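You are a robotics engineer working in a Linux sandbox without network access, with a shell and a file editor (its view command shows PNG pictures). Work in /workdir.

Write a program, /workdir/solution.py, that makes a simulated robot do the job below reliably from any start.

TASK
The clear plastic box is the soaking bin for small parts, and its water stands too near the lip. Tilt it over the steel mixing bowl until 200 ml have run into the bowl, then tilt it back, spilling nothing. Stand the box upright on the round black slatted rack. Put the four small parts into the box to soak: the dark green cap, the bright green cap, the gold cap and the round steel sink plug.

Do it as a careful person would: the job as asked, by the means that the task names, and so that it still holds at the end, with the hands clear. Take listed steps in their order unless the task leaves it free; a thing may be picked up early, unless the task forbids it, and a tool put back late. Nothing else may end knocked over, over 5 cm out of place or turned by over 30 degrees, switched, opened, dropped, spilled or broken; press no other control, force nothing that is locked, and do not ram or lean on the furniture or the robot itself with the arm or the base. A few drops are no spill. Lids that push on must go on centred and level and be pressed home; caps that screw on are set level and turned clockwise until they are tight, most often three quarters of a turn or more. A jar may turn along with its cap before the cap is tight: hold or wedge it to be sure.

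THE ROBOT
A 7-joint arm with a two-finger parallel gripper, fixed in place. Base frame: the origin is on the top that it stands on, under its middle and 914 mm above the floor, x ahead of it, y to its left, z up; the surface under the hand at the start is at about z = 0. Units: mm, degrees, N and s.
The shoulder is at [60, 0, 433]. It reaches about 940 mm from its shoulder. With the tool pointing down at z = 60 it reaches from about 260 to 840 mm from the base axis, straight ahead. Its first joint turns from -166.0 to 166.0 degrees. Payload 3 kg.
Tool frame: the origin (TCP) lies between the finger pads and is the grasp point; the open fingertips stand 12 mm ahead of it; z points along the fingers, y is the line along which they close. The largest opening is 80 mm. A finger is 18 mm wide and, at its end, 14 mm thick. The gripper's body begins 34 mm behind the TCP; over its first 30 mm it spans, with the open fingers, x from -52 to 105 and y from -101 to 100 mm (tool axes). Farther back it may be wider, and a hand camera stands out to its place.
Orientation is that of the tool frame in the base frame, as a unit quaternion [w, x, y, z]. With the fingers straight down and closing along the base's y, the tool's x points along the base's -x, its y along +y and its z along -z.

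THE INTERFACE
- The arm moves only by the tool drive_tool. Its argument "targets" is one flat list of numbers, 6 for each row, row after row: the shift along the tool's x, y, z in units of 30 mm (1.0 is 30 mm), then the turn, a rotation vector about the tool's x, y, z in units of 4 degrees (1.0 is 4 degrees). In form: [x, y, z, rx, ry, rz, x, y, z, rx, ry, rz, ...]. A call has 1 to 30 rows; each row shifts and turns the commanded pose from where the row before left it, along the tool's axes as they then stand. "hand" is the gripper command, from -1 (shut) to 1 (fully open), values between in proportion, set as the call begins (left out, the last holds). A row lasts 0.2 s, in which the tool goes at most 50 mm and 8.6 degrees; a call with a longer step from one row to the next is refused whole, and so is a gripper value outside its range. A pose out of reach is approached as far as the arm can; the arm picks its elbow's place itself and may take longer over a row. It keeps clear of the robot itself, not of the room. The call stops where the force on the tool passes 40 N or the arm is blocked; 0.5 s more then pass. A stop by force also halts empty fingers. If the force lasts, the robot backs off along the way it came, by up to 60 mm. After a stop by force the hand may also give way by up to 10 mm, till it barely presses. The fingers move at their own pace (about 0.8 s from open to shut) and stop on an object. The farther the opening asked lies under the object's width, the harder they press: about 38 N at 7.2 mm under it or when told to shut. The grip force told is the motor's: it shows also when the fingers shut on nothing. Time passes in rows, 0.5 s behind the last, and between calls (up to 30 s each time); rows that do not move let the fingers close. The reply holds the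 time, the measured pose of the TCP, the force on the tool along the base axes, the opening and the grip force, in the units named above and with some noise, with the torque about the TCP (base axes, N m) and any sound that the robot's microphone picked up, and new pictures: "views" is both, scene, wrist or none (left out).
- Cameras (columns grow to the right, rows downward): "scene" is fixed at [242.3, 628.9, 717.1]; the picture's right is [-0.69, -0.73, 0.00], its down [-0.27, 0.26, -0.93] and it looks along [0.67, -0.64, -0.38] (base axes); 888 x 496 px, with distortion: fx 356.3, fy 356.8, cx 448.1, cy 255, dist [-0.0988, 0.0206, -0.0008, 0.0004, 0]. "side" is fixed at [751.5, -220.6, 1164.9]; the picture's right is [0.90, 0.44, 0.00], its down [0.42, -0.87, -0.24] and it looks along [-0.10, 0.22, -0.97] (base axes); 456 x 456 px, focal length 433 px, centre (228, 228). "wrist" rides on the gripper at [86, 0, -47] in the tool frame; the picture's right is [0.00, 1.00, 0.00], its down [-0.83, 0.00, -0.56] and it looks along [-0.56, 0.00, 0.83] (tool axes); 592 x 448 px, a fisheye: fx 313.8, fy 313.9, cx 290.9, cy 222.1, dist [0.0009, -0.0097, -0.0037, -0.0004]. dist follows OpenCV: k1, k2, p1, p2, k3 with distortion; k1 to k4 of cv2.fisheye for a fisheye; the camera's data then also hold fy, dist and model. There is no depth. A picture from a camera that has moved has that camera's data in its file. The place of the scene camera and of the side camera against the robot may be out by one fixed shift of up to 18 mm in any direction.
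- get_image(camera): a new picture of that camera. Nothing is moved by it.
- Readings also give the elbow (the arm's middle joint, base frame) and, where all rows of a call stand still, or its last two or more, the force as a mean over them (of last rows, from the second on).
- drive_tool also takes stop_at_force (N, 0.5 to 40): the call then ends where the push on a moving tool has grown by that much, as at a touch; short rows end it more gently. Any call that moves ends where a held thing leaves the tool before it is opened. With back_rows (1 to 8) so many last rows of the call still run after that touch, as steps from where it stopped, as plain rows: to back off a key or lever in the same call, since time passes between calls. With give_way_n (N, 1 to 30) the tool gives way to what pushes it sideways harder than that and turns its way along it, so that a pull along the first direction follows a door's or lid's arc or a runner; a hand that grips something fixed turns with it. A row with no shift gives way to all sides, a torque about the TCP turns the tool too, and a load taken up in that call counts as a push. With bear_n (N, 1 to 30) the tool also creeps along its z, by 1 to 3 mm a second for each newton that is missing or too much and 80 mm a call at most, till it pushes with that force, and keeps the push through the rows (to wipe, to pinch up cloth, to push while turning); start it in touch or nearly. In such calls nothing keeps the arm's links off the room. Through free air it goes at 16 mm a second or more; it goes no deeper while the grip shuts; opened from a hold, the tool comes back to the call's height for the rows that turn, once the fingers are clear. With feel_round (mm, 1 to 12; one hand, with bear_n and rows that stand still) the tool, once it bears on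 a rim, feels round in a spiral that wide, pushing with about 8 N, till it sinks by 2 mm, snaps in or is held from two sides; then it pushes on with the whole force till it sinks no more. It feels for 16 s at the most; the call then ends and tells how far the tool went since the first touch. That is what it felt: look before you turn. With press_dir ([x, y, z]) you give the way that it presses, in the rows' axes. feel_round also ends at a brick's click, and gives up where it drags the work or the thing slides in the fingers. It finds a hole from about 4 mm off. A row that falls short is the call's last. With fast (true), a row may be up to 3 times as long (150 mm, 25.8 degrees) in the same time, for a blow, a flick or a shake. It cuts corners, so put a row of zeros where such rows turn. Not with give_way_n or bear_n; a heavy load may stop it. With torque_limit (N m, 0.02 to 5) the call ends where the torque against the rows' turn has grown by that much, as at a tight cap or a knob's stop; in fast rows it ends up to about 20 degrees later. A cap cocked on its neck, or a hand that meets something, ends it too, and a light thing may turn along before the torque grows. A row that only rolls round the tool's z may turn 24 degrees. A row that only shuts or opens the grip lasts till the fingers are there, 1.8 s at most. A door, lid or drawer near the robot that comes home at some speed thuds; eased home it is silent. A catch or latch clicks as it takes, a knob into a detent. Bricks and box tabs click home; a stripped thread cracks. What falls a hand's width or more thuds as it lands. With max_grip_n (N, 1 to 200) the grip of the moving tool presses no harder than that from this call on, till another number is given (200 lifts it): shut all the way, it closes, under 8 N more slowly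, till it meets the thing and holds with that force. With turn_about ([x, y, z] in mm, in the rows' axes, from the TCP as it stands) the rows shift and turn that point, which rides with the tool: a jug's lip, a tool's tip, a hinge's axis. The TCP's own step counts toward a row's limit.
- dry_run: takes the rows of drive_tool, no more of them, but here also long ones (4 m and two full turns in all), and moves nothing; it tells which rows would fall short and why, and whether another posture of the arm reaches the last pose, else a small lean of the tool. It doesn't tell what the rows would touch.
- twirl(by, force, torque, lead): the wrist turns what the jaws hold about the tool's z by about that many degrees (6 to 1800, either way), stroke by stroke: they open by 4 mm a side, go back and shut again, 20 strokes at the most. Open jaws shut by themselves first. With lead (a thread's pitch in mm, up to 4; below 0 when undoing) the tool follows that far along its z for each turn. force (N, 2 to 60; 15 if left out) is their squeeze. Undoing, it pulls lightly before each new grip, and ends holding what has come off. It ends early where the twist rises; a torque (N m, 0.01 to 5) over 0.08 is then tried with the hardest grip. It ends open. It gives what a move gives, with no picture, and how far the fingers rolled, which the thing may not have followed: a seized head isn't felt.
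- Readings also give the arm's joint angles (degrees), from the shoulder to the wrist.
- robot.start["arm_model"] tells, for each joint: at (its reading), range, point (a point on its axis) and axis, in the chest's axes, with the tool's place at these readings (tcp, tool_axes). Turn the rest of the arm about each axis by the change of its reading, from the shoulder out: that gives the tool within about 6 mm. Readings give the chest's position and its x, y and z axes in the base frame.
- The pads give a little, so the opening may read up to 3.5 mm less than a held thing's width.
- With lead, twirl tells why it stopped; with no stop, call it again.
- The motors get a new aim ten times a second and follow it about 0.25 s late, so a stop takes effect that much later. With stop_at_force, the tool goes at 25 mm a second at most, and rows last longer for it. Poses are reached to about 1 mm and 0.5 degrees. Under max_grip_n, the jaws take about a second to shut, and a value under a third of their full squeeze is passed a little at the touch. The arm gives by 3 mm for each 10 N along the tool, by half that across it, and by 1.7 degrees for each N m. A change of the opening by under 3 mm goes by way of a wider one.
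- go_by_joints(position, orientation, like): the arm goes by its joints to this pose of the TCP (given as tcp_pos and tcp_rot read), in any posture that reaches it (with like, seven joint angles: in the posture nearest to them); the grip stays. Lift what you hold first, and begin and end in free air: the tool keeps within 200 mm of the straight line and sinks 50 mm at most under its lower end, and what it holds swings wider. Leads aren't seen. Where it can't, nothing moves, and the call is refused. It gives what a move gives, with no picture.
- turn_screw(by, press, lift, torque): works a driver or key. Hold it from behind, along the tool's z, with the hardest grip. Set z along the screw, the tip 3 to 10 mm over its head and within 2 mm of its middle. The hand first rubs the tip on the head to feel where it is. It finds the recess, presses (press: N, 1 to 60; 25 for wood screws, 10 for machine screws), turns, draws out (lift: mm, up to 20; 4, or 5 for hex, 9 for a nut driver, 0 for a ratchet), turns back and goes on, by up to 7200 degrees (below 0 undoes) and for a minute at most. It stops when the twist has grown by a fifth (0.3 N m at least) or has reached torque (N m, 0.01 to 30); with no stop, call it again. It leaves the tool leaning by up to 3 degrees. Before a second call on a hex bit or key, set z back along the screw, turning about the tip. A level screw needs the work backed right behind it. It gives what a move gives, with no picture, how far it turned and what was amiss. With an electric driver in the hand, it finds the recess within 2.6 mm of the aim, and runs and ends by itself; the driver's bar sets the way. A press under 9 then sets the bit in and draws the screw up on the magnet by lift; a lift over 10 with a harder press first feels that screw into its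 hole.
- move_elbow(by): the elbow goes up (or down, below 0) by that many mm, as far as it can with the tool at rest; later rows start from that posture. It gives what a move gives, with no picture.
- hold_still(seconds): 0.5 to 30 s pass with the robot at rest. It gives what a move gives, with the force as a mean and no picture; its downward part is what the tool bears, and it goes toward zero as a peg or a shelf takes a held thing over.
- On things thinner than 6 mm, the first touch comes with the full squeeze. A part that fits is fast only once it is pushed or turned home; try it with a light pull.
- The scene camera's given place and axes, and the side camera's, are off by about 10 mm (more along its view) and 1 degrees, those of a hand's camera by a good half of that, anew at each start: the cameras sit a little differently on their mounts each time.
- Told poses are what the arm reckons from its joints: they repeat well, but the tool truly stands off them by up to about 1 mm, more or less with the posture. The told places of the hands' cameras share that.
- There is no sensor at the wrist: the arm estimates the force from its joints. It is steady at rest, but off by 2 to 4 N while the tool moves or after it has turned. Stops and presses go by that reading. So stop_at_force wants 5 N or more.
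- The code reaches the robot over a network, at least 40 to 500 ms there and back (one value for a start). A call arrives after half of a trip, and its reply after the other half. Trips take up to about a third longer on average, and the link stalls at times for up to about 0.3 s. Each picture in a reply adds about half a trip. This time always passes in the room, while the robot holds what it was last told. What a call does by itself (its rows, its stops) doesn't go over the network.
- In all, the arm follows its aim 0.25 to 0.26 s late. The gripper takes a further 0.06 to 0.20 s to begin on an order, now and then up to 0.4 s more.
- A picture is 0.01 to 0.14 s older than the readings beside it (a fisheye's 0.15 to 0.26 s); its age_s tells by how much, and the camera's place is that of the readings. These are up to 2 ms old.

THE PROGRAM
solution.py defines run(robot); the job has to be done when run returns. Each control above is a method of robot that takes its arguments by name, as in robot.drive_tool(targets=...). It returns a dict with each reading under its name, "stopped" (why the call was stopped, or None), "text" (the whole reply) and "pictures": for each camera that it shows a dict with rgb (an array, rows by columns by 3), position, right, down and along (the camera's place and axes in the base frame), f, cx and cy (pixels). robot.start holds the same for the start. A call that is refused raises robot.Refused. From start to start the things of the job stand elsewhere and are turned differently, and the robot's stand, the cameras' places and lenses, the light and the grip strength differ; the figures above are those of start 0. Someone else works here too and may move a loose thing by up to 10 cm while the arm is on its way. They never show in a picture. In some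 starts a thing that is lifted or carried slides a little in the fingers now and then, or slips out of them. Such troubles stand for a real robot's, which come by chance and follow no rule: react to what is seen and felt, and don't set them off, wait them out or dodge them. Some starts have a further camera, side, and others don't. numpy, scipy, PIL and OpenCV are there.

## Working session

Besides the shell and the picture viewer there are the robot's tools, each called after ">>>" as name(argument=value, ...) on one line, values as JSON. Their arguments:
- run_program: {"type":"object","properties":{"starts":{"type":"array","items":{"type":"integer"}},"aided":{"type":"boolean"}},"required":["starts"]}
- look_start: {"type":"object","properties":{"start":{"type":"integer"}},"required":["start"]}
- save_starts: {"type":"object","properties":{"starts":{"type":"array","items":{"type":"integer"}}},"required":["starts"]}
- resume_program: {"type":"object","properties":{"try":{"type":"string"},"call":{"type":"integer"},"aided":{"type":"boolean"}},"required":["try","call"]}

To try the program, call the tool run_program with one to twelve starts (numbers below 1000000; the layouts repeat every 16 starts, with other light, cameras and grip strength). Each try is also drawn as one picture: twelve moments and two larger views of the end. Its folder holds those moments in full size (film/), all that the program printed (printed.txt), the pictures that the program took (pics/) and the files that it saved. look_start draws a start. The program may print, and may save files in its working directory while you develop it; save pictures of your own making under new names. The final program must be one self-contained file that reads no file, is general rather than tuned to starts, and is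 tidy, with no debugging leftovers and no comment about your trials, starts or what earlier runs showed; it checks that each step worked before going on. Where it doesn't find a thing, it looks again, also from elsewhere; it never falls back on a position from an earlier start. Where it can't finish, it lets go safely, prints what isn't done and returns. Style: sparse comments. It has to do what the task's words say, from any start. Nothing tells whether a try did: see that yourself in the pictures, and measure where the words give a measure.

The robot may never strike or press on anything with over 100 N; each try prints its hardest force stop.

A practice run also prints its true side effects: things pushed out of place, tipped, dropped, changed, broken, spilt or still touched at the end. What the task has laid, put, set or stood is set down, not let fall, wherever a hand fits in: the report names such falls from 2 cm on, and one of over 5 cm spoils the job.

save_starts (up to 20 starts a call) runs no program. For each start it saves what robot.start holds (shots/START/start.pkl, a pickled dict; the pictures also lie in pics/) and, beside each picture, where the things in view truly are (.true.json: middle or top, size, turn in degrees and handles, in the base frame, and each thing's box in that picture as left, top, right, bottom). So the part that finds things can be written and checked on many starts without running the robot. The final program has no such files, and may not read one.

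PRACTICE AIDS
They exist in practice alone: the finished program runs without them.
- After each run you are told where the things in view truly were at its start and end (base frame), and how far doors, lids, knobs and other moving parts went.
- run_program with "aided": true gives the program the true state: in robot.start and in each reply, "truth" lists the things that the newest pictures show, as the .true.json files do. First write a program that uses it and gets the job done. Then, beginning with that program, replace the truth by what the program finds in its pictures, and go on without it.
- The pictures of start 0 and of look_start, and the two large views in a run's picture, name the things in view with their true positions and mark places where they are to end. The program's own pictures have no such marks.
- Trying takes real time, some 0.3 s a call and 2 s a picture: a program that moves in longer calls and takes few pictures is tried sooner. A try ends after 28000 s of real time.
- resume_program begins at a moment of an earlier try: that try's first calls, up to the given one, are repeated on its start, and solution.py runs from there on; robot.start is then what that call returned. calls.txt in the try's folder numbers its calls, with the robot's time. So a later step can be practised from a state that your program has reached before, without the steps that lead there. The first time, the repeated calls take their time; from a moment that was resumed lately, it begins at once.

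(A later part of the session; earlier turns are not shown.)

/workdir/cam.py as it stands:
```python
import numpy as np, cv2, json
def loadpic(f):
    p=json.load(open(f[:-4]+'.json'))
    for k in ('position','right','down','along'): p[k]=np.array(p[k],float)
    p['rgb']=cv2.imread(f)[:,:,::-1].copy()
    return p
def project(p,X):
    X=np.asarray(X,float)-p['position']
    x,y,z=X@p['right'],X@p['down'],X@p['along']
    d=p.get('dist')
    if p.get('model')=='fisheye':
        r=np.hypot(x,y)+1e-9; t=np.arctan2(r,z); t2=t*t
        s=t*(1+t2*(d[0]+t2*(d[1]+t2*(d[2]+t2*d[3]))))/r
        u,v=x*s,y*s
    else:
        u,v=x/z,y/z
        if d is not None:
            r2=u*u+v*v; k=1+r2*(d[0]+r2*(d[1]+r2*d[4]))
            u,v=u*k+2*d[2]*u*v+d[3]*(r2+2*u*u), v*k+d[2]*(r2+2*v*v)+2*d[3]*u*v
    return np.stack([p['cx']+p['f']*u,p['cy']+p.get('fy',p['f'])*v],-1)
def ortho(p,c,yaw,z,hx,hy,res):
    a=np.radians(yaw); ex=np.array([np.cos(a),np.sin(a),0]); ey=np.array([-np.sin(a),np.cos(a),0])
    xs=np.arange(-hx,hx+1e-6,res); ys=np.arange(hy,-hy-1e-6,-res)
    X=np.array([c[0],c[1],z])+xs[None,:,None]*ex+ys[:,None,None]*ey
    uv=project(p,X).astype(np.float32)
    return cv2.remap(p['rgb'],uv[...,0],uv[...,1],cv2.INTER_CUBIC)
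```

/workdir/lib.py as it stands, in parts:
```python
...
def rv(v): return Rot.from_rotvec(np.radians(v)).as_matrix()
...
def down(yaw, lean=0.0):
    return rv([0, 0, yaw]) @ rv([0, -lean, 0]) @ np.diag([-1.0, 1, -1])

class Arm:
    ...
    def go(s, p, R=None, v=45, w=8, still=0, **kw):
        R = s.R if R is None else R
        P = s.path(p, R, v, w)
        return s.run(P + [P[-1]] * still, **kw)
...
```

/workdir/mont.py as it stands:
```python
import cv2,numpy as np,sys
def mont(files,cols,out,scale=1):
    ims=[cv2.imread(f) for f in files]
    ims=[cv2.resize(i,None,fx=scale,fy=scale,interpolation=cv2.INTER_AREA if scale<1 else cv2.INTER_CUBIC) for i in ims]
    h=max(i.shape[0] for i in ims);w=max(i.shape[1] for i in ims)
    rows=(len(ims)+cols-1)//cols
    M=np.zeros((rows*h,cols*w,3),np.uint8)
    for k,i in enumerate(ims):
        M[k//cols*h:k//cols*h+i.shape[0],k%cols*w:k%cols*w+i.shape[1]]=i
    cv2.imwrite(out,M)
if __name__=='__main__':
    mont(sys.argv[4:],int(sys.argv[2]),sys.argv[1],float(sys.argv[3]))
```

```bash
cd /workdir; python3 mont.py v/a.png 3 1 runs/003_start4/pics/{017,018,021,029,044,047}_wrist.png; cat runs/003_start4/calls.txt | tail -8; tail -45 runs/003_start4/printed.txt | head -32 | cut -c1-200
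```

```text
30 91.0 s drive_tool
31 93.0 s drive_tool
32 95.4 s drive_tool
33 98.5 s drive_tool
34 101.1 s drive_tool
35 105.3 s hold_still
36 109.2 s hold_still
37 113.1 s hold_still
ft_torque: [-0.39, -0.69, 0.18]
grip_width: 2.8
gripper_force: 35.1
joint angles: [-28.1, 42.9, 7.2, 119.5, -15.9, 23.2, -89.8]
elbow: [307.9, -120.1, 609.0]
joints allow a turn about the tool's z of: [260.0, -150.0]
chest position: [-0.1, -0.0, 433.1]
chest axes: [[1.0, 0.0, 0.0002], [0.0, 1.0, -0.0001], [-0.0002, 0.0001, 1.0]]
down 84.7 [569.9, -179.2, 56.5] F [-3.6, 2.4, 10.2] [-3.45, 2.67, 9.85] T [-0.39, -0.69, 0.18] 2.8 35.1 [-28.1, 42.9, 7.2, 119.5, -15.9, 23.2, -89.8] [([605.0, -183.0, 36.0], -98.0, 9, [-1.0, 73.0])]
down 86.9 [568.4, -178.7, 49.7] F [-1.8, 2.0, 11.6] [-1.8, 1.75, 11.67] T [-0.44, -0.77, 0.24] 4.3 35.0 [-28.0, 43.8, 7.0, 119.5, -16.1, 21.9, -89.6] [([605.0, -183.0, 32.0], -98.0, 3, [-1.0, 65.0])]
down 89.0 [568.3, -178.6, 48.0] F [-3.7, 2.5, 12.1] [-3.52, 2.41, 12.08] T [-0.41, -0.9, 0.21] 4.7 35.1 [-27.9, 44.0, 6.9, 119.5, -16.2, 21.6, -89.5] [([605.0, -183.0, 32.0], -98.0, 2, [0.0, 64.0])]
down 91.0 [567.9, -178.6, 46.2] F [-5.0, 2.5, 11.9] [-5.22, 2.36, 12.11] T [-0.3, -0.99, 0.18] 5.0 35.1 [-27.9, 44.3, 6.8, 119.4, -16.3, 21.4, -89.5] [([606.0, -183.0, 31.0], -98.0, 1, [0.0, 62.0])]
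down 93.0 [567.9, -178.6, 44.9] F [-7.0, 3.1, 13.8] [-7.07, 3.05, 14.13] T [-0.23, -1.12, 0.2] 5.3 34.6 [-27.8, 44.4, 6.8, 119.3, -16.3, 21.4, -89.5] [([606.0, -183.0, 30.0], -98.0, 0, [0.0, 61.0])]
STOP None 7.015264332450423 time: 95.4
tcp_pos: [570.4, -179.3, 49.5]
tcp_rot: [-0.013, -0.657, 0.753, 0.016]
wrist_force: [0.5, 2.8, 0.1]
mean force: [-0.02, 2.75, 1.39]
ft_torque: [-0.36, -0.31, 0.14]
grip_width: 40.0
gripper_force: 0.1
joint angles: [-28.2, 43.8, 6.9, 120.3, -16.5, 19.3, -89.6]
elbow: [309.0, -123.2, 605.1]
out of reach, approached as far as the arm can: row 1 (row 1: the arm can't take that pose from this posture; short by 0.0 mm and 3.0 degrees)
joints allow a turn about the tool's z of: [260.0, -150.0]
chest position: [-0.0, -0.0, 433.1]
chest axes: [[1.0, 0.0, 0.0], [0.0, 1.0, 0.0], [0.0, 0.0, 1.0]]
open 95.4 [570.4, -179.3, 49.5] F [0.5, 2.8, 0.1] [-0.02, 2.75, 1.39] T [-0.36, -0.31, 0.14] 40.0 0.1 [-28.2, 43.8, 6.9, 120.3, -16.5, 19.3, -89.6] [([593.0, -182.0, 31.0], -98.0, 1, [0.0, 62.0])]
STOP None 12.244571648702504 time: 98.5
tcp_pos: [564.7, -176.8, 113.3]
tcp_rot: [-0.014, -0.657, 0.753, 0.017]
wrist_force: [-0.2, 1.9, 2.3]
```

View /workdir/v/a.png

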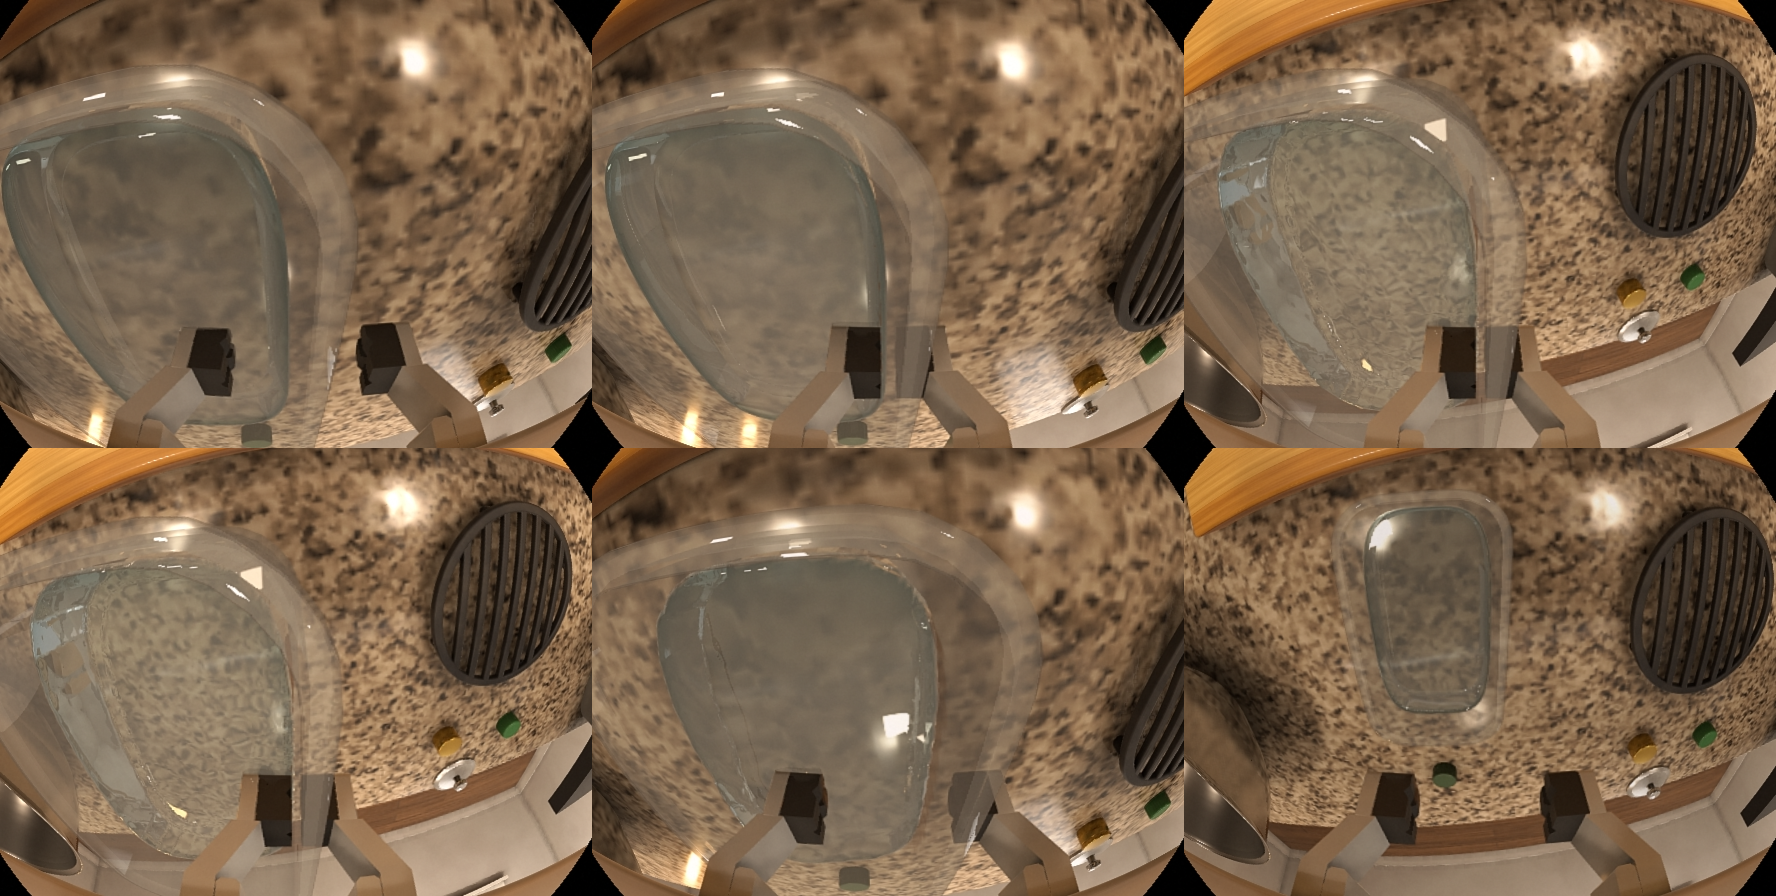

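```bash
cd /workdir; cat > kin.py <<'E'
import numpy as np, pickle
from scipy.spatial.transform import Rotation as Rot
from scipy.optimize import least_squares
from lib import rv
class Kin:
    def __init__(s, st):
        m = st['arm_model']; o = np.array(st['chest position'])
        s.at = np.array(m['at']); s.lim = np.array(m['range']); s.pt = np.array(m['point']) + o
        s.ax = np.array(m['axis']); s.ax /= np.linalg.norm(s.ax, axis=1)[:, None]
        s.tcp = np.array(m['tcp']) + o; s.R = np.array(m['tool_axes']).T
    def fk(s, q):
        R = np.eye(3); t = np.zeros(3); P = []; A = []
        for i in range(7):
            P.append(R @ s.pt[i] + t); A.append(R @ s.ax[i])
            Ri = rv(s.ax[i] * (q[i] - s.at[i]))
            t = t + R @ (s.pt[i] - Ri @ s.pt[i]); R = R @ Ri
        return R @ s.tcp + t, R @ s.R, np.array(P), np.array(A)
    def ik(s, p, R, q0, it=60):
        q = np.array(q0, float)
        for _ in range(it):
            x, Q, P, A = s.fk(q)
            e = np.r_[p - x, 200 * Rot.from_matrix(R @ Q.T).as_rotvec()]
            J = np.vstack([np.cross(A, x - P).T, 200 * A.T])
            dq = np.degrees(J.T @ np.linalg.solve(J @ J.T + 100 * np.eye(6), e))
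            dq *= min(1, 15 / (np.abs(dq).max() + 1e-9))
            q = np.clip(q + dq, s.lim[:, 0], s.lim[:, 1])
            if np.linalg.norm(e) < .05: break
        return q, np.linalg.norm(e)
E
cat > t.py <<'E'
from kin import *
st=pickle.load(open('shots/14/start.pkl','rb')); k=Kin(st)
G=rv([-5,0,0])@np.diag([-1.,1,-1]); gp=np.array([0,39.5,45])
for end in (-1,1):
  for psi in (50,70,90,110,130):
    res=[]
    for tilt in (0,20,35,52):
        B=rv([0,0,psi])@rv([0,end*tilt,0]); lip=np.array([end*78,0,59])
        best=None
        q=np.array([0,50,0,90,0,40,-psi])
        for r in range(800,1000,5):
            L=np.array([r,0,{0:205,20:200,35:185,52:175}[tilt]])
            q2,e=k.ik(L+B@(gp-lip),B@G,q)
            if e>0.5 or q2[3]<30: break
            q=q2;best=(r,q.round(0).astype(int).tolist())
        res.append(best)
    print(end,psi,[r and r[0] for r in res],res[-1])
E
python3 t.py
```

```text
-1 50 [850, 895, 925, 950] (950, [-11, 81, 34, 37, 17, 33, -74])
-1 70 [885, 910, 930, 940] (940, [-14, 79, 32, 37, 24, 52, -92])
-1 90 [915, 920, 920, 910] (910, [-16, 77, 28, 38, 26, 71, -106])
-1 110 [940, 920, 900, 870] (870, [-16, 79, 24, 31, 25, 93, -118])
-1 130 [955, 910, 870, 820] (820, [-15, 76, 18, 32, 22, 108, -133])
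1 50 [955, 910, 870, 820] (820, [15, 76, -18, 31, -22, 108, -47])
1 70 [940, 920, 900, 870] (870, [16, 79, -24, 30, -25, 93, -63])
1 90 [915, 920, 920, 910] (910, [16, 77, -28, 38, -26, 72, -74])
1 110 [885, 910, 930, 940] (940, [14, 79, -32, 37, -24, 52, -88])
1 130 [850, 895, 925, 950] (950, [11, 81, -34, 37, -17, 33, -106])
```

```bash
cd /workdir; cat >> lib.py <<'E'
def ease(a, p, R, v=25, w=5, nmin=3):
    p = np.array(p, float)
    d = Rot.from_matrix(R @ a.R.T).as_rotvec()
    n = max(nmin, int(np.ceil(1.57 * max(np.linalg.norm(p - a.p) / v, np.degrees(np.linalg.norm(d)) / w))))
    f = (1 - np.cos(np.pi * np.arange(1, n + 1) / n)) / 2
    return [(a.p + (p - a.p) * k, Rot.from_rotvec(d * k).as_matrix() @ a.R) for k in f]
def rep(tag, o, a=None):
    print(tag, o['time'], o['tcp_pos'], None if a is None else (a.mp - a.p).round(1), None if a is None else np.degrees(Rot.from_matrix(a.mR @ a.R.T).as_rotvec()).round(1), 'F', o.get('mean force', o['wrist_force']), o['grip_width'], o['gripper_force'], np.round(o['joint angles']), [(t['centre'], t['yaw'], t['tilt'], t['foot_top_z']) for t in o.get('truth', []) if t['name'] == 'food box'], [l for l in o['text'].split('\n') if 'reach' in l or 'sound' in l or 'hear' in l])
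E
cat > e3.py <<'E'
def run(robot):
    a = Arm(robot)
    T = robot.start['truth']
    g = lambda n: [t for t in T if t['name'] == n]
    b = g('food box')[0]; c = np.array(b['centre']); c[2] = 0
    az = np.degrees(np.arctan2(c[1], c[0] - 60))
    yaw = az + (b['yaw'] - az + 30) % 180 - 30
    G = rv([-5, 0, 0]) @ np.diag([-1.0, 1, -1]); gp = np.array([0, 39.5, 46])
    B = rv([0, 0, yaw])
    p = c + B @ gp
    a.go(p + [0, 0, 100], B @ G, hand=-0.1, still=2, views='wrist')
    o = a.go(p, v=15, still=2, views='wrist'); rep('at', o, a)
    o = a.go(p, still=6, hand=-1, views='wrist'); rep('shut', o, a)
    o = a.run(ease(a, p + [0, 0, 145], a.R, 15), views='wrist'); rep('up', o, a)
    w = np.array(g('steel mixing bowl')[0]['centre'])
    az = np.degrees(np.arctan2(w[1], w[0] - 60)); r = min(np.hypot(w[1], w[0] - 60) - 20, 835)
    A = rv([0, 0, az]); lip = np.array([-78, 0, 59])
    def pose(t):
        Bt = A @ rv([0, 0, 80]) @ rv([0, -t, 0])
        low = (Bt @ (np.array([-68, 0, 0]) - lip))[2]
        L = np.array([60, 0, 0]) + A @ np.array([r, 15, 143 - low])
        return L + Bt @ (gp - lip), Bt @ G
    o = a.run(ease(a, *pose(0)), views='both'); rep('over', o, a)
    t0 = 0
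    for t in (10, 18, 22, 26, 30, 35, 40, 45, 48):
        o = a.run([pose(x) for x in np.linspace(t0, t, int(t - t0) * 2 // (2 if t < 20 else 1) + 1)[1:]], views='wrist'); rep(f't{t}', o, a); t0 = t
    for i in range(3):
        o = a.go(a.p, still=8, views='both'); rep('hold', o, a)
    robot.get_image(camera='side')
    for t in (35, 20, 0):
        o = a.run([pose(x) for x in np.linspace(t0, t, 10)[1:]] + [pose(t)] * 5, views='wrist'); rep(f't{t}', o, a); t0 = t
    k = np.array(g('trivet')[0]['centre']); k[2] = 18
    B = rv([0, 0, np.degrees(np.arctan2(k[1], k[0] - 60))])
    p = k + B @ gp
    o = a.run(ease(a, p + [0, 0, 125], B @ G), views='wrist'); rep('rack', o, a)
    o = a.run(ease(a, p + [0, 0, 8], B @ G), views='wrist'); rep('rack', o, a)
    for z in (4, 2, 0, -1):
        o = a.go(p + [0, 0, z], still=3); rep('down', o, a)
    o = a.go(a.p, still=6, hand=-0.3, views='wrist'); rep('open', o, a)
    o = a.go(p + [0, 0, 100], v=15, still=2, views='both'); rep('up', o, a)
    o = a.go(a.p + [0, 0, 150]); 
    o = a.go(np.array([60, 0, 0]) + A @ np.array([700, 0, 330]), A @ down(0), still=2, views='both'); rep('bowl', o, a)
    robot.get_image(camera='side')
E
cat lib.py e3.py > solution.py
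```

```text
(no output)
```

>>> run_program(starts=[4], aided=true)

```text
start 4: the program ran to its end; ended at 99 s after 33 calls; force stops 0; side effects: none; picture: runs/004_start4/film.png
truly, at the start (base frame, mm): food box middle [607.0, -184.0, 30.0], turned -98.0 degrees; steel mixing bowl middle [878.0, -116.0, 63.0], turned -89.0 degrees; trivet middle [356.0, -157.0, 9.0], turned -89.0 degrees; green bottle cap middle [620.0, 0.0, 8.0], turned -180.0 degrees; plug middle [362.0, 101.0, 14.0], turned -12.0 degrees; lid middle [400.0, 10.0, 10.0], turned -180.0 degrees; lid middle [300.0, 20.0, 9.0], turned -180.0 degrees; kataifi pastry strip middle [421.0, -592.0, 126.0]; kataifi pastry strip middle [421.0, -589.0, 114.0]; kataifi pastry strip middle [466.0, -593.0, 128.0]; kataifi pastry strip middle [462.0, -601.0, 117.0]; kataifi pastry strip middle [510.0, -602.0, 126.0]; kataifi pastry strip middle [509.0, -601.0, 114.0]; clear plastic bag middle [463.0, -599.0, 88.0]; butcher block board middle [440.0, -515.0, 19.0], turned 180.0 degrees; kataifi pastry bundle middle [465.0, -595.0, 74.0]
truly, at the end (base frame, mm): food box middle [357.0, -157.0, 48.0], turned 152.0 degrees; steel mixing bowl middle [878.0, -116.0, 63.0], turned -89.0 degrees; trivet middle [356.0, -157.0, 9.0], turned -89.0 degrees; green bottle cap middle [620.0, 0.0, 8.0], turned -180.0 degrees; plug middle [362.0, 101.0, 14.0], turned -12.0 degrees; lid middle [400.0, 10.0, 10.0], turned -180.0 degrees; lid middle [300.0, 20.0, 9.0], turned -180.0 degrees; black pot lid middle [924.0, -455.0, 167.0], turned -156.0 degrees
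.0, 214.0], -108.0, 48, [134.0, 295.0])] []
hold 54.8 [840.5, -26.9, 225.9] [-1.4  0.4  1.6] [ 0.  -0.1  0.1] F [0.22, 2.84, -1.38] 2.8 35.0 [ -38.   62.   42.   76.   18.   43. -100.] [([881.0, -28.0, 214.0], -108.0, 48, [134.0, 295.0])] []
t35 59.6 [843.4, -17.8, 220.8] [-1.5  0.5  1.1] [ 0.2 -0.2  0. ] F [-1.06, 1.63, -0.28] 2.8 34.7 [-29.  58.  33.  76.  10.  42. -91.] [([883.0, -21.0, 207.0], -108.0, 35, [135.0, 279.0])] []
t20 63.5 [845.8, -11.4, 210.8] [-1.1  0.8  1.3] [ 0.3 -0.5  0.2] F [-0.3, 2.62, -0.61] 2.8 34.9 [-19.  56.  22.  72.   1.  44. -80.] [([884.0, -18.0, 195.0], -108.0, 20, [138.0, 252.0])] []
t0 67.5 [846.1, -11.3, 190.7] [-0.8  0.6  1.7] [ 0.1 -0.5  0.1] F [-1.32, 2.32, 1.01] 2.8 34.7 [ -6.  59.   9.  64. -12.  52. -67.] [([883.0, -24.0, 174.0], -108.0, 1, [143.0, 205.0])] []
rack 76.0 [373.6, -122.7, 188.0] [-0.9 -0.6 -1. ] [ 0.4 -0.4  0.4] F [-1.3, -0.6, -2.1] 2.8 34.5 [ -2.  -0. -21. 166. -18.  15.  22.] [([356.0, -157.0, 171.0], 152.0, 0, [141.0, 202.0])] []
rack 78.7 [374.8, -122.4, 70.9] [ 0.3 -0.3 -1.1] [ 0.4 -0.4  0.4] F [-1.5, -0.9, -1.3] 2.8 35.0 [ -8.  29. -12. 159. -10.  -8.  19.] [([357.0, -157.0, 54.0], 152.0, 0, [23.0, 85.0])] []
down 80.6 [374.1, -122.1, 66.4] [-0.4  0.  -1.6] [ 0.4 -0.4  0.4] F [-1.42, -0.79, -1.96] 2.8 35.5 [ -8.  30. -12. 159. -10.  -8.  19.] [([356.0, -156.0, 50.0], 152.0, 0, [19.0, 80.0])] []
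down 82.4 [374.2, -122.1, 65.1] [-0.3  0.  -0.9] [ 0.3 -0.2  0.5] F [-0.56, -1.33, -0.46] 2.8 35.2 [ -8.  31. -12. 159. -10.  -8.  20.] [([357.0, -156.0, 48.0], 152.0, 0, [18.0, 79.0])] []
down 84.2 [374.5, -122.1, 64.9] [-0.   0.   0.9] [ 0.3 -0.1  0.4] F [-1.22, -1.31, 5.47] 2.8 34.8 [ -8.  31. -12. 159. -10.  -8.  20.] [([357.0, -156.0, 48.0], 152.0, 0, [18.0, 79.0])] []
down 85.9 [374.7, -122.1, 64.9] [0.2 0.  1.9] [ 0.3 -0.1  0.4] F [-2.67, -1.35, 9.68] 2.8 35.0 [ -8.  31. -12. 159. -10.  -8.  20.] [([357.0, -156.0, 48.0], 152.0, 0, [18.0, 79.0])] []
open 89.3 [374.7, -122.3, 65.0] [ 0.2 -0.2  2. ] [ 0.3 -0.1  0.5] F [-0.86, -1.7, -0.34] 27.9 0.0 [ -8.  31. -12. 159. -10.  -8.  20.] [([357.0, -157.0, 48.0], 152.0, 0, [18.0, 79.0])] []
up 92.2 [373.7, -123.0, 163.3] [-0.8 -0.9 -0.7] [ 0.3 -0.1  0.5] F [-2.25, -0.86, -1.28] 27.9 0.0 [ -0.   6. -22. 166. -15.   9.  20.] [([357.0, -157.0, 48.0], 152.0, 0, [18.0, 79.0])] []
bowl 97.5 [751.2, -98.7, 330.9] [-1.9 -0.4  0.9] [ 0.2 -0.2  0. ] F [0.23, 0.04, -0.6] 27.9 0.0 [  4.  32. -15.  88.  10.  60.  -5.] [([357.0, -157.0, 48.0], 152.0, 0, [18.0, 79.0])] []
```

```bash
cd /workdir; head -18 runs/004_start4/printed.txt | cut -c1-250; ls runs/004_start4/pics/*.png | xargs -n1 basename | tr '\n' ' '; python3 mont.py v/a.png 5 0.62 $(ls runs/004_start4/pics/*wrist.png | tail -25)
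```

```text
at 6.4 [567.8, -178.1, 46.8] [-0.1  0.4  0.8] [ 0.  -0.2  0.1] F [-1.23, 2.45, 1.49] 35.6 0.1 [-26.  44.   4. 125. -14.   6. -91.] [([607.0, -184.0, 30.0], -98.0, 0, [0.0, 61.0])] []
shut 9.4 [567.7, -178.1, 47.0] [-0.2  0.4  1. ] [0.  0.1 0.1] F [-0.52, 3.0, 2.33] 2.8 35.2 [-26.  44.   4. 125. -14.   7. -91.] [([606.0, -183.0, 30.0], -98.0, 0, [0.0, 61.0])] []
up 13.8 [568.0, -178.3, 191.4] [0.1 0.2 0.4] [0.  0.1 0.1] F [0.1, 2.9, -0.2] 2.8 35.0 [-34.  22.  13. 133. -10.  22. -95.] [([606.0, -184.0, 175.0], -98.0, 0, [145.0, 205.0])] []
over 19.4 [847.5, -11.5, 189.8] [0.6 0.4 0.8] [ 0.1 -0.   0.1] F [0.4, 1.5, -2.7] 2.8 35.0 [ -6.  60.   9.  63. -12.  54. -67.] [([884.0, -24.0, 173.0], -108.0, 0, [143.0, 204.0])] []
t10 22.8 [847.6, -10.3, 201.0] [0.3 0.6 0.9] [-0.1  0.1 -0.1] F [-0.8, 3.0, -2.1] 2.8 35.2 [-12.  58.  15.  68.  -6.  49. -73.] [([885.0, -20.0, 184.0], -108.0, 10, [141.0, 228.0])] []
t18 25.5 [847.4, -11.5, 208.6] [0.4 0.2 0.8] [ 0.2 -0.2  0. ] F [-0.4, 2.1, -2.6] 2.8 35.1 [-18.  57.  21.  71.  -0.  46. -78.] [([886.0, -19.0, 193.0], -108.0, 18, [139.0, 247.0])] []
t22 28.3 [847.1, -12.6, 211.9] [0.4 0.1 0.8] [ 0.1  0.2 -0. ] F [-0.1, 2.3, -2.7] 2.8 35.0 [-20.  57.  23.  72.   2.  45. -81.] [([886.0, -19.0, 196.0], -108.0, 22, [138.0, 255.0])] []
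t26 31.0 [846.2, -12.9, 214.3] [-0.1  1.1  0.1] [ 0.3 -0.2  0.1] F [0.4, 3.8, -1.9] 2.8 34.8 [-23.  57.  26.  73.   5.  43. -84.] [([885.0, -18.0, 200.0], -108.0, 26, [136.0, 263.0])] []
t30 33.8 [845.8, -14.9, 217.5] [0.1 0.8 0.7] [ 0.1 -0.1  0.1] F [-1.1, 2.4, -1.3] 2.8 35.1 [-26.  58.  29.  74.   7.  43. -86.] [([885.0, -19.0, 203.0], -108.0, 30, [136.0, 270.0])] []
t35 36.9 [844.1, -17.9, 220.5] [-0.8  0.4  0.8] [ 0.1  0.1 -0. ] F [-0.4, 1.2, 0.1] 2.8 35.5 [-29.  58.  33.  75.  10.  42. -90.] [([884.0, -21.0, 207.0], -108.0, 35, [135.0, 278.0])] []
t40 40.0 [843.4, -20.7, 223.4] [-0.5  0.6  1.5] [0.1 0.  0.1] F [-0.5, 2.1, -1.2] 2.8 35.3 [-32.  60.  36.  76.  13.  42. -94.] [([883.0, -23.0, 211.0], -108.0, 40, [135.0, 286.0])] []
t45 43.2 [841.0, -24.7, 225.4] [-1.7  0.2  1.8] [ 0.  -0.3  0. ] F [1.1, 1.4, -1.5] 2.8 34.9 [-36.  61.  40.  76.  16.  42. -98.] [([881.0, -26.0, 213.0], -108.0, 45, [134.0, 292.0])] []
t48 45.5 [840.5, -26.9, 225.7] [-1.4  0.4  1.4] [ 0.  -0.1  0.1] F [-0.3, 2.3, -1.4] 2.8 34.9 [ -38.   62.   42.   76.   18.   43. -100.] [([881.0, -28.0, 214.0], -108.0, 48, [133.0, 295.0])] []
hold 48.5 [840.6, -26.9, 225.9] [-1.3  0.4  1.6] [ 0.  -0.1  0.1] F [-0.06, 2.55, -1.25] 2.8 35.7 [ -38.   62.   42.   76.   18.   43. -100.] [([881.0, -28.0, 214.0], -108.0, 48, [134.0, 295.0])] []
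hold 51.6 [840.5, -26.9, 225.9] [-1.4  0.4  1.6] [ 0.  -0.1  0.1] F [-0.07, 2.69, -1.41] 2.8 35.3 [ -38.   62.   42.   76.   18.   43. -100.] [([881.0, -28.0, 214.0], -108.0, 48, [134.0, 295.0])] []
hold 54.8 [840.5, -26.9, 225.9] [-1.4  0.4  1.6] [ 0.  -0.1  0.1] F [0.22, 2.84, -1.38] 2.8 35.0 [ -38.   62.   42.   76.   18.   43. -100.] [([881.0, -28.0, 214.0], -108.0, 48, [134.0, 295.0])] []
t35 59.6 [843.4, -17.8, 220.8] [-1.5  0.5  1.1] [ 0.2 -0.2  0. ] F [-1.06, 1.63, -0.28] 2.8 34.7 [-29.  58.  33.  76.  10.  42. -91.] [([883.0, -21.0, 207.0], -108.0, 35, [135.0, 279.0])] []
t20 63.5 [845.8, -11.4, 210.8] [-1.1  0.8  1.3] [ 0.3 -0.5  0.2] F [-0.3, 2.62, -0.61] 2.8 34.9 [-19.  56.  22.  72.   1.  44. -80.] [([884.0, -18.0, 195.0], -108.0, 20, [138.0, 252.0])] []
000_scene.png 000_side.png 000_wrist.png 001_wrist.png 002_wrist.png 004_wrist.png 005_wrist.png 007_scene.png 007_wrist.png 008_wrist.png 009_wrist.png 011_wrist.png 012_wrist.png 014_wrist.png 015_wrist.png 017_wrist.png 018_wrist.png 020_wrist.png 021_scene.png 021_wrist.png 022_scene.png 022_wrist.png 023_scene.png 023_wrist.png 024_side.png 025_wrist.png 026_wrist.png 028_wrist.png 031_wrist.png 032_wrist.png 039_wrist.png 040_scene.png 040_wrist.png 042_scene.png 042_wrist.png 043_side.png 
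```

View /workdir/v/a.png

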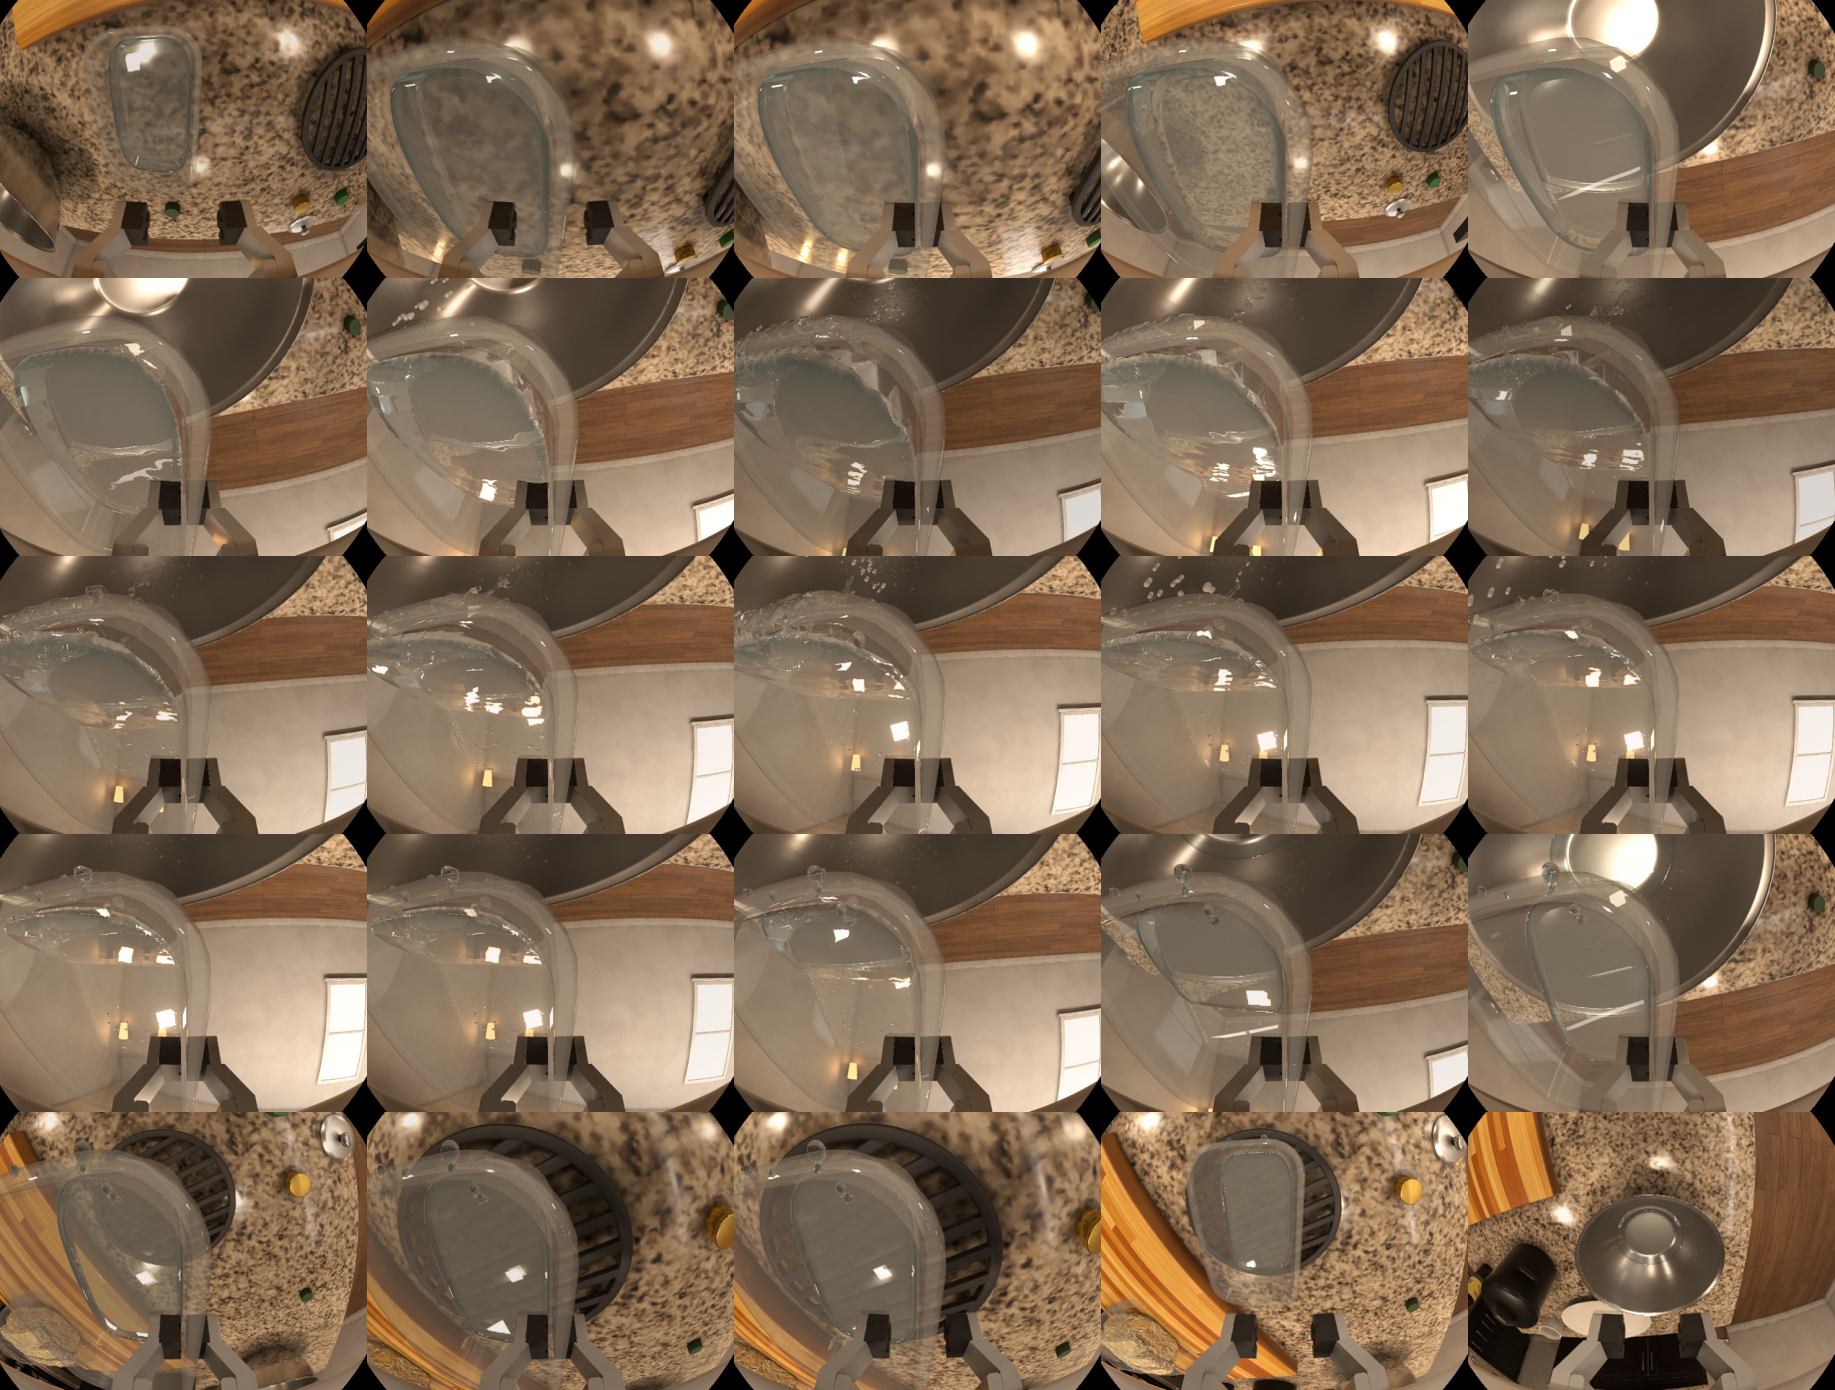

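View /workdir/runs/004_start4/film.png

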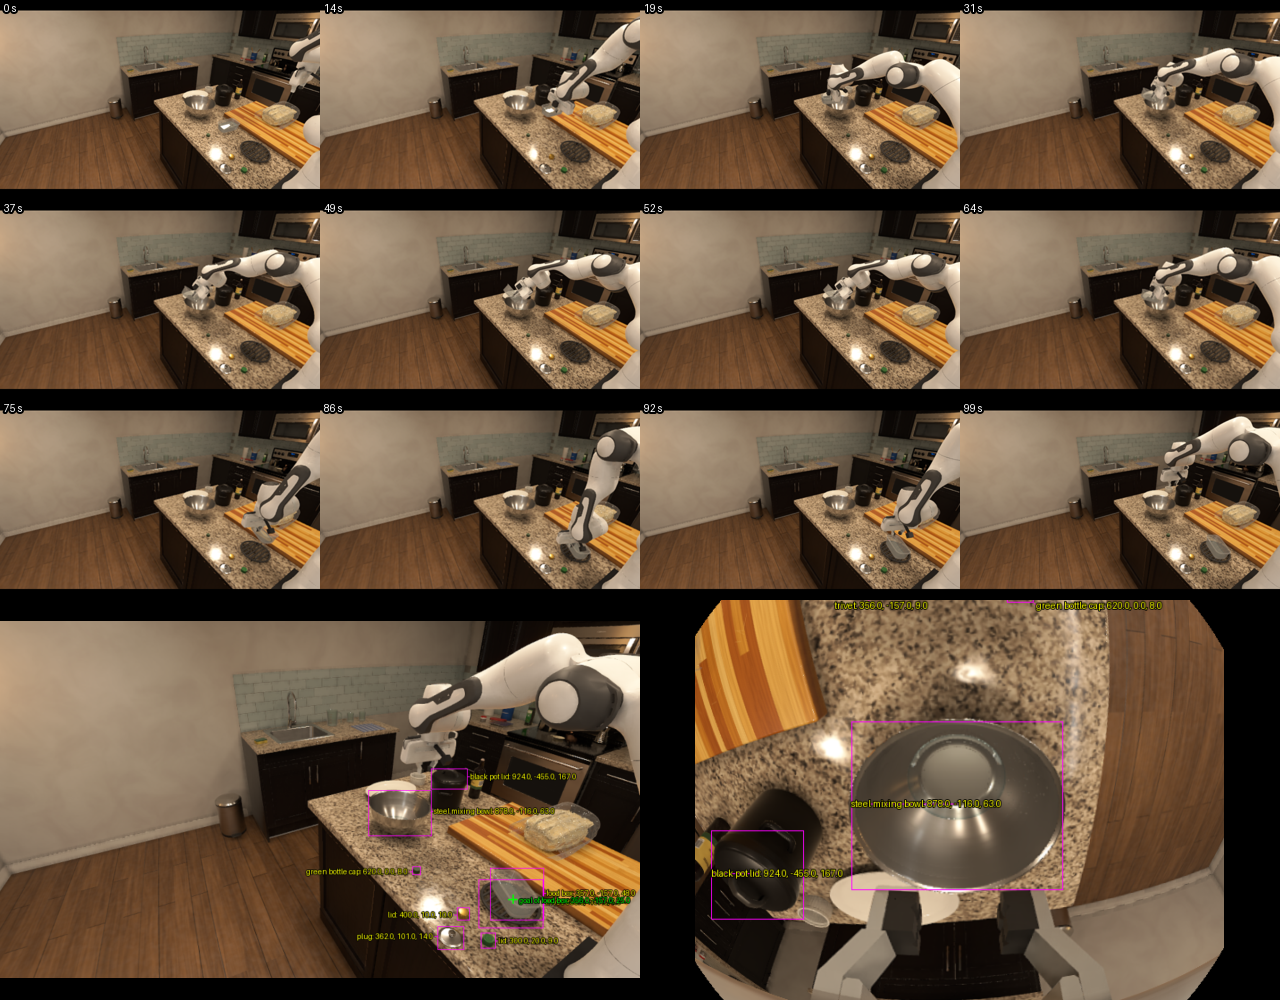

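```bash
cd /workdir; cat > t.py <<'E'
from cam import *
ims=[]
for f in ('runs/004_start4/pics/042_wrist.png','runs/002_start0/pics/014_wrist.png'):
    p=loadpic(f)
    p.update(position=np.array([86,0,-47.]),right=np.array([0,1.,0]),down=np.array([-.8268,0,-.5625]),along=np.array([-.5625,0,.8268]))
    ys=np.arange(-90,90,.25); zs=np.arange(-45,20,.25)
    X=np.stack(np.broadcast_arrays(9.,ys[None],zs[:,None]),-1)
    uv=project(p,X).astype(np.float32)
    o=cv2.remap(p['rgb'],uv[...,0],uv[...,1],cv2.INTER_CUBIC)
    for y in range(-90,90,10): cv2.line(o,((y+90)*4,0),((y+90)*4,260),(0,255,0) if y==0 else (0,120,255),1)
    for z in range(-40,20,10): cv2.line(o,(0,(z+45)*4),(720,(z+45)*4),(0,255,0) if z==0 else (0,120,255),1)
    ims.append(o)
a=np.vstack(ims)[:,:,::-1]
s=cv2.imread('runs/004_start4/pics/042_scene.png')[150:280,400:540]; s=cv2.resize(s,None,fx=4,fy=4,interpolation=cv2.INTER_CUBIC)
t=cv2.imread('shots/1/pics/000_side.png')[10:140,120:260]; t=cv2.resize(t,None,fx=4,fy=4,interpolation=cv2.INTER_CUBIC)
cv2.imwrite('v/a.png',np.hstack([a,s,t]))
E
python3 t.py
```

```text
(no output)
```

View /workdir/v/a.png

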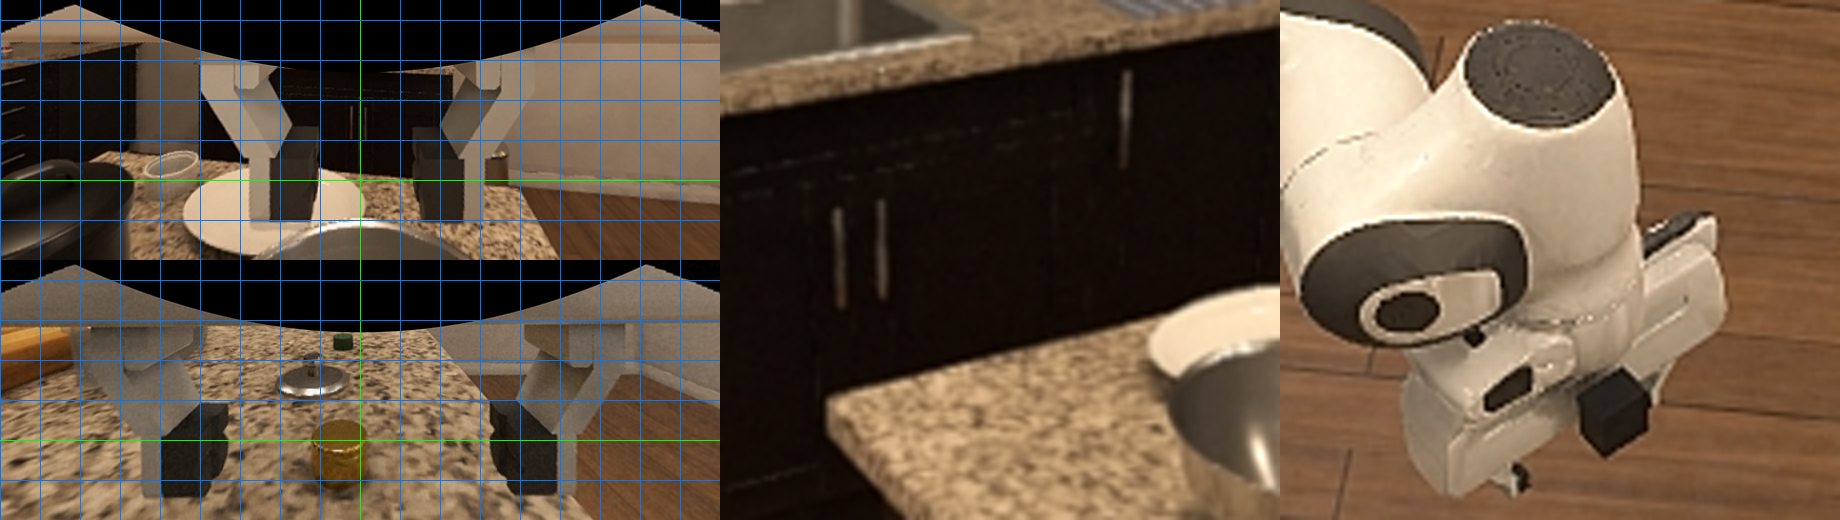

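```bash
cd /workdir; cat > e4.py <<'E'
import pickle
def run(robot):
    a = Arm(robot)
    log = []
    seen = {}
    def note(tag, o):
        for t in o.get('truth', []):
            seen[t['name'] + str(t.get('size'))] = t
        log.append((tag, {k: v for k, v in o.items()}))
        print(tag, o['tcp_pos'], np.round(o['joint angles']), [l for l in o['text'].split('\n') if 'reach' in l])
    note('start', robot.start)
    S = np.array([60, 0, 0])
    azim = lambda c: np.degrees(np.arctan2(c[1], c[0] - 60))
    def orbit(az, r, z, psi, lean, tag):
        az0 = azim(a.p); r0 = np.hypot(a.p[0] - 60, a.p[1]); z0 = a.p[2]
        Rl0 = rv([0, 0, -az0]) @ a.R; Rl1 = down(psi, lean)
        d = Rot.from_matrix(Rl1 @ Rl0.T).as_rotvec()
        n = int(np.ceil(max(abs(az - az0) * max(r, r0) / 57 + abs(r - r0) + abs(z - z0), 1) / 45 + np.degrees(np.linalg.norm(d)) / 8))
        n = max(n, int(np.ceil((abs(az - az0) + np.degrees(np.linalg.norm(d))) / 8)))
        P = []
        for k in np.arange(1, n + 1) / n:
            A = rv([0, 0, az0 + k * (az - az0)])
            P.append((S + A @ np.array([r0 + k * (r - r0), 0, z0 + k * (z - z0)]), A @ Rot.from_rotvec(d * k).as_matrix() @ Rl0))
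        note(tag, a.run(P + [P[-1]] * 2, views='wrist'))
    for az in ((-40, 0, 40) if azim(a.p) < 0 else (40, 0, -40)):
        orbit(az, 480, 430, 0, -15, 'survey')
    g = lambda n: [t for k, t in sorted(seen.items()) if t['name'] == n]
    def look(tag, c, yaw, h, lean=0, back=0):
        R = down(yaw, lean)
        p = np.array([c[0], c[1], h]) - rv([0, 0, yaw]) @ np.array([back, 0, 0])
        note(tag, a.go(p, R, still=2, views='wrist'))
    w = np.array(g('steel mixing bowl')[0]['centre'])
    orbit(azim(w), 700, 340, 0, -5, 'bowl')
    b = g('food box')[0]; c = np.array(b['centre']); az = azim(c)
    look('box', c, az, 220, 0, 30)
    yaw = az + (b['yaw'] - az + 30) % 180 - 30
    look('boxA', c, yaw, 170, 0, 10)
    look('boxB', c, yaw + (90 if yaw - az < 45 else -90), 170, 0, 30)
    for t in g('green bottle cap') + g('lid') + g('plug'):
        c = np.array(t['centre'])
        look('part', c, azim(c), 170, 0, 10 if np.hypot(c[0] - 60, c[1]) > 350 else -40)
    k = np.array(g('trivet')[0]['centre'])
    orbit(azim(k), max(340, np.hypot(k[0] - 60, k[1]) + 40), 260, 0, -15, 'rack')
    pickle.dump(log, open('log.pkl', 'wb'))
E
cat lib.py e4.py > solution.py
```

```text
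(no output)
```

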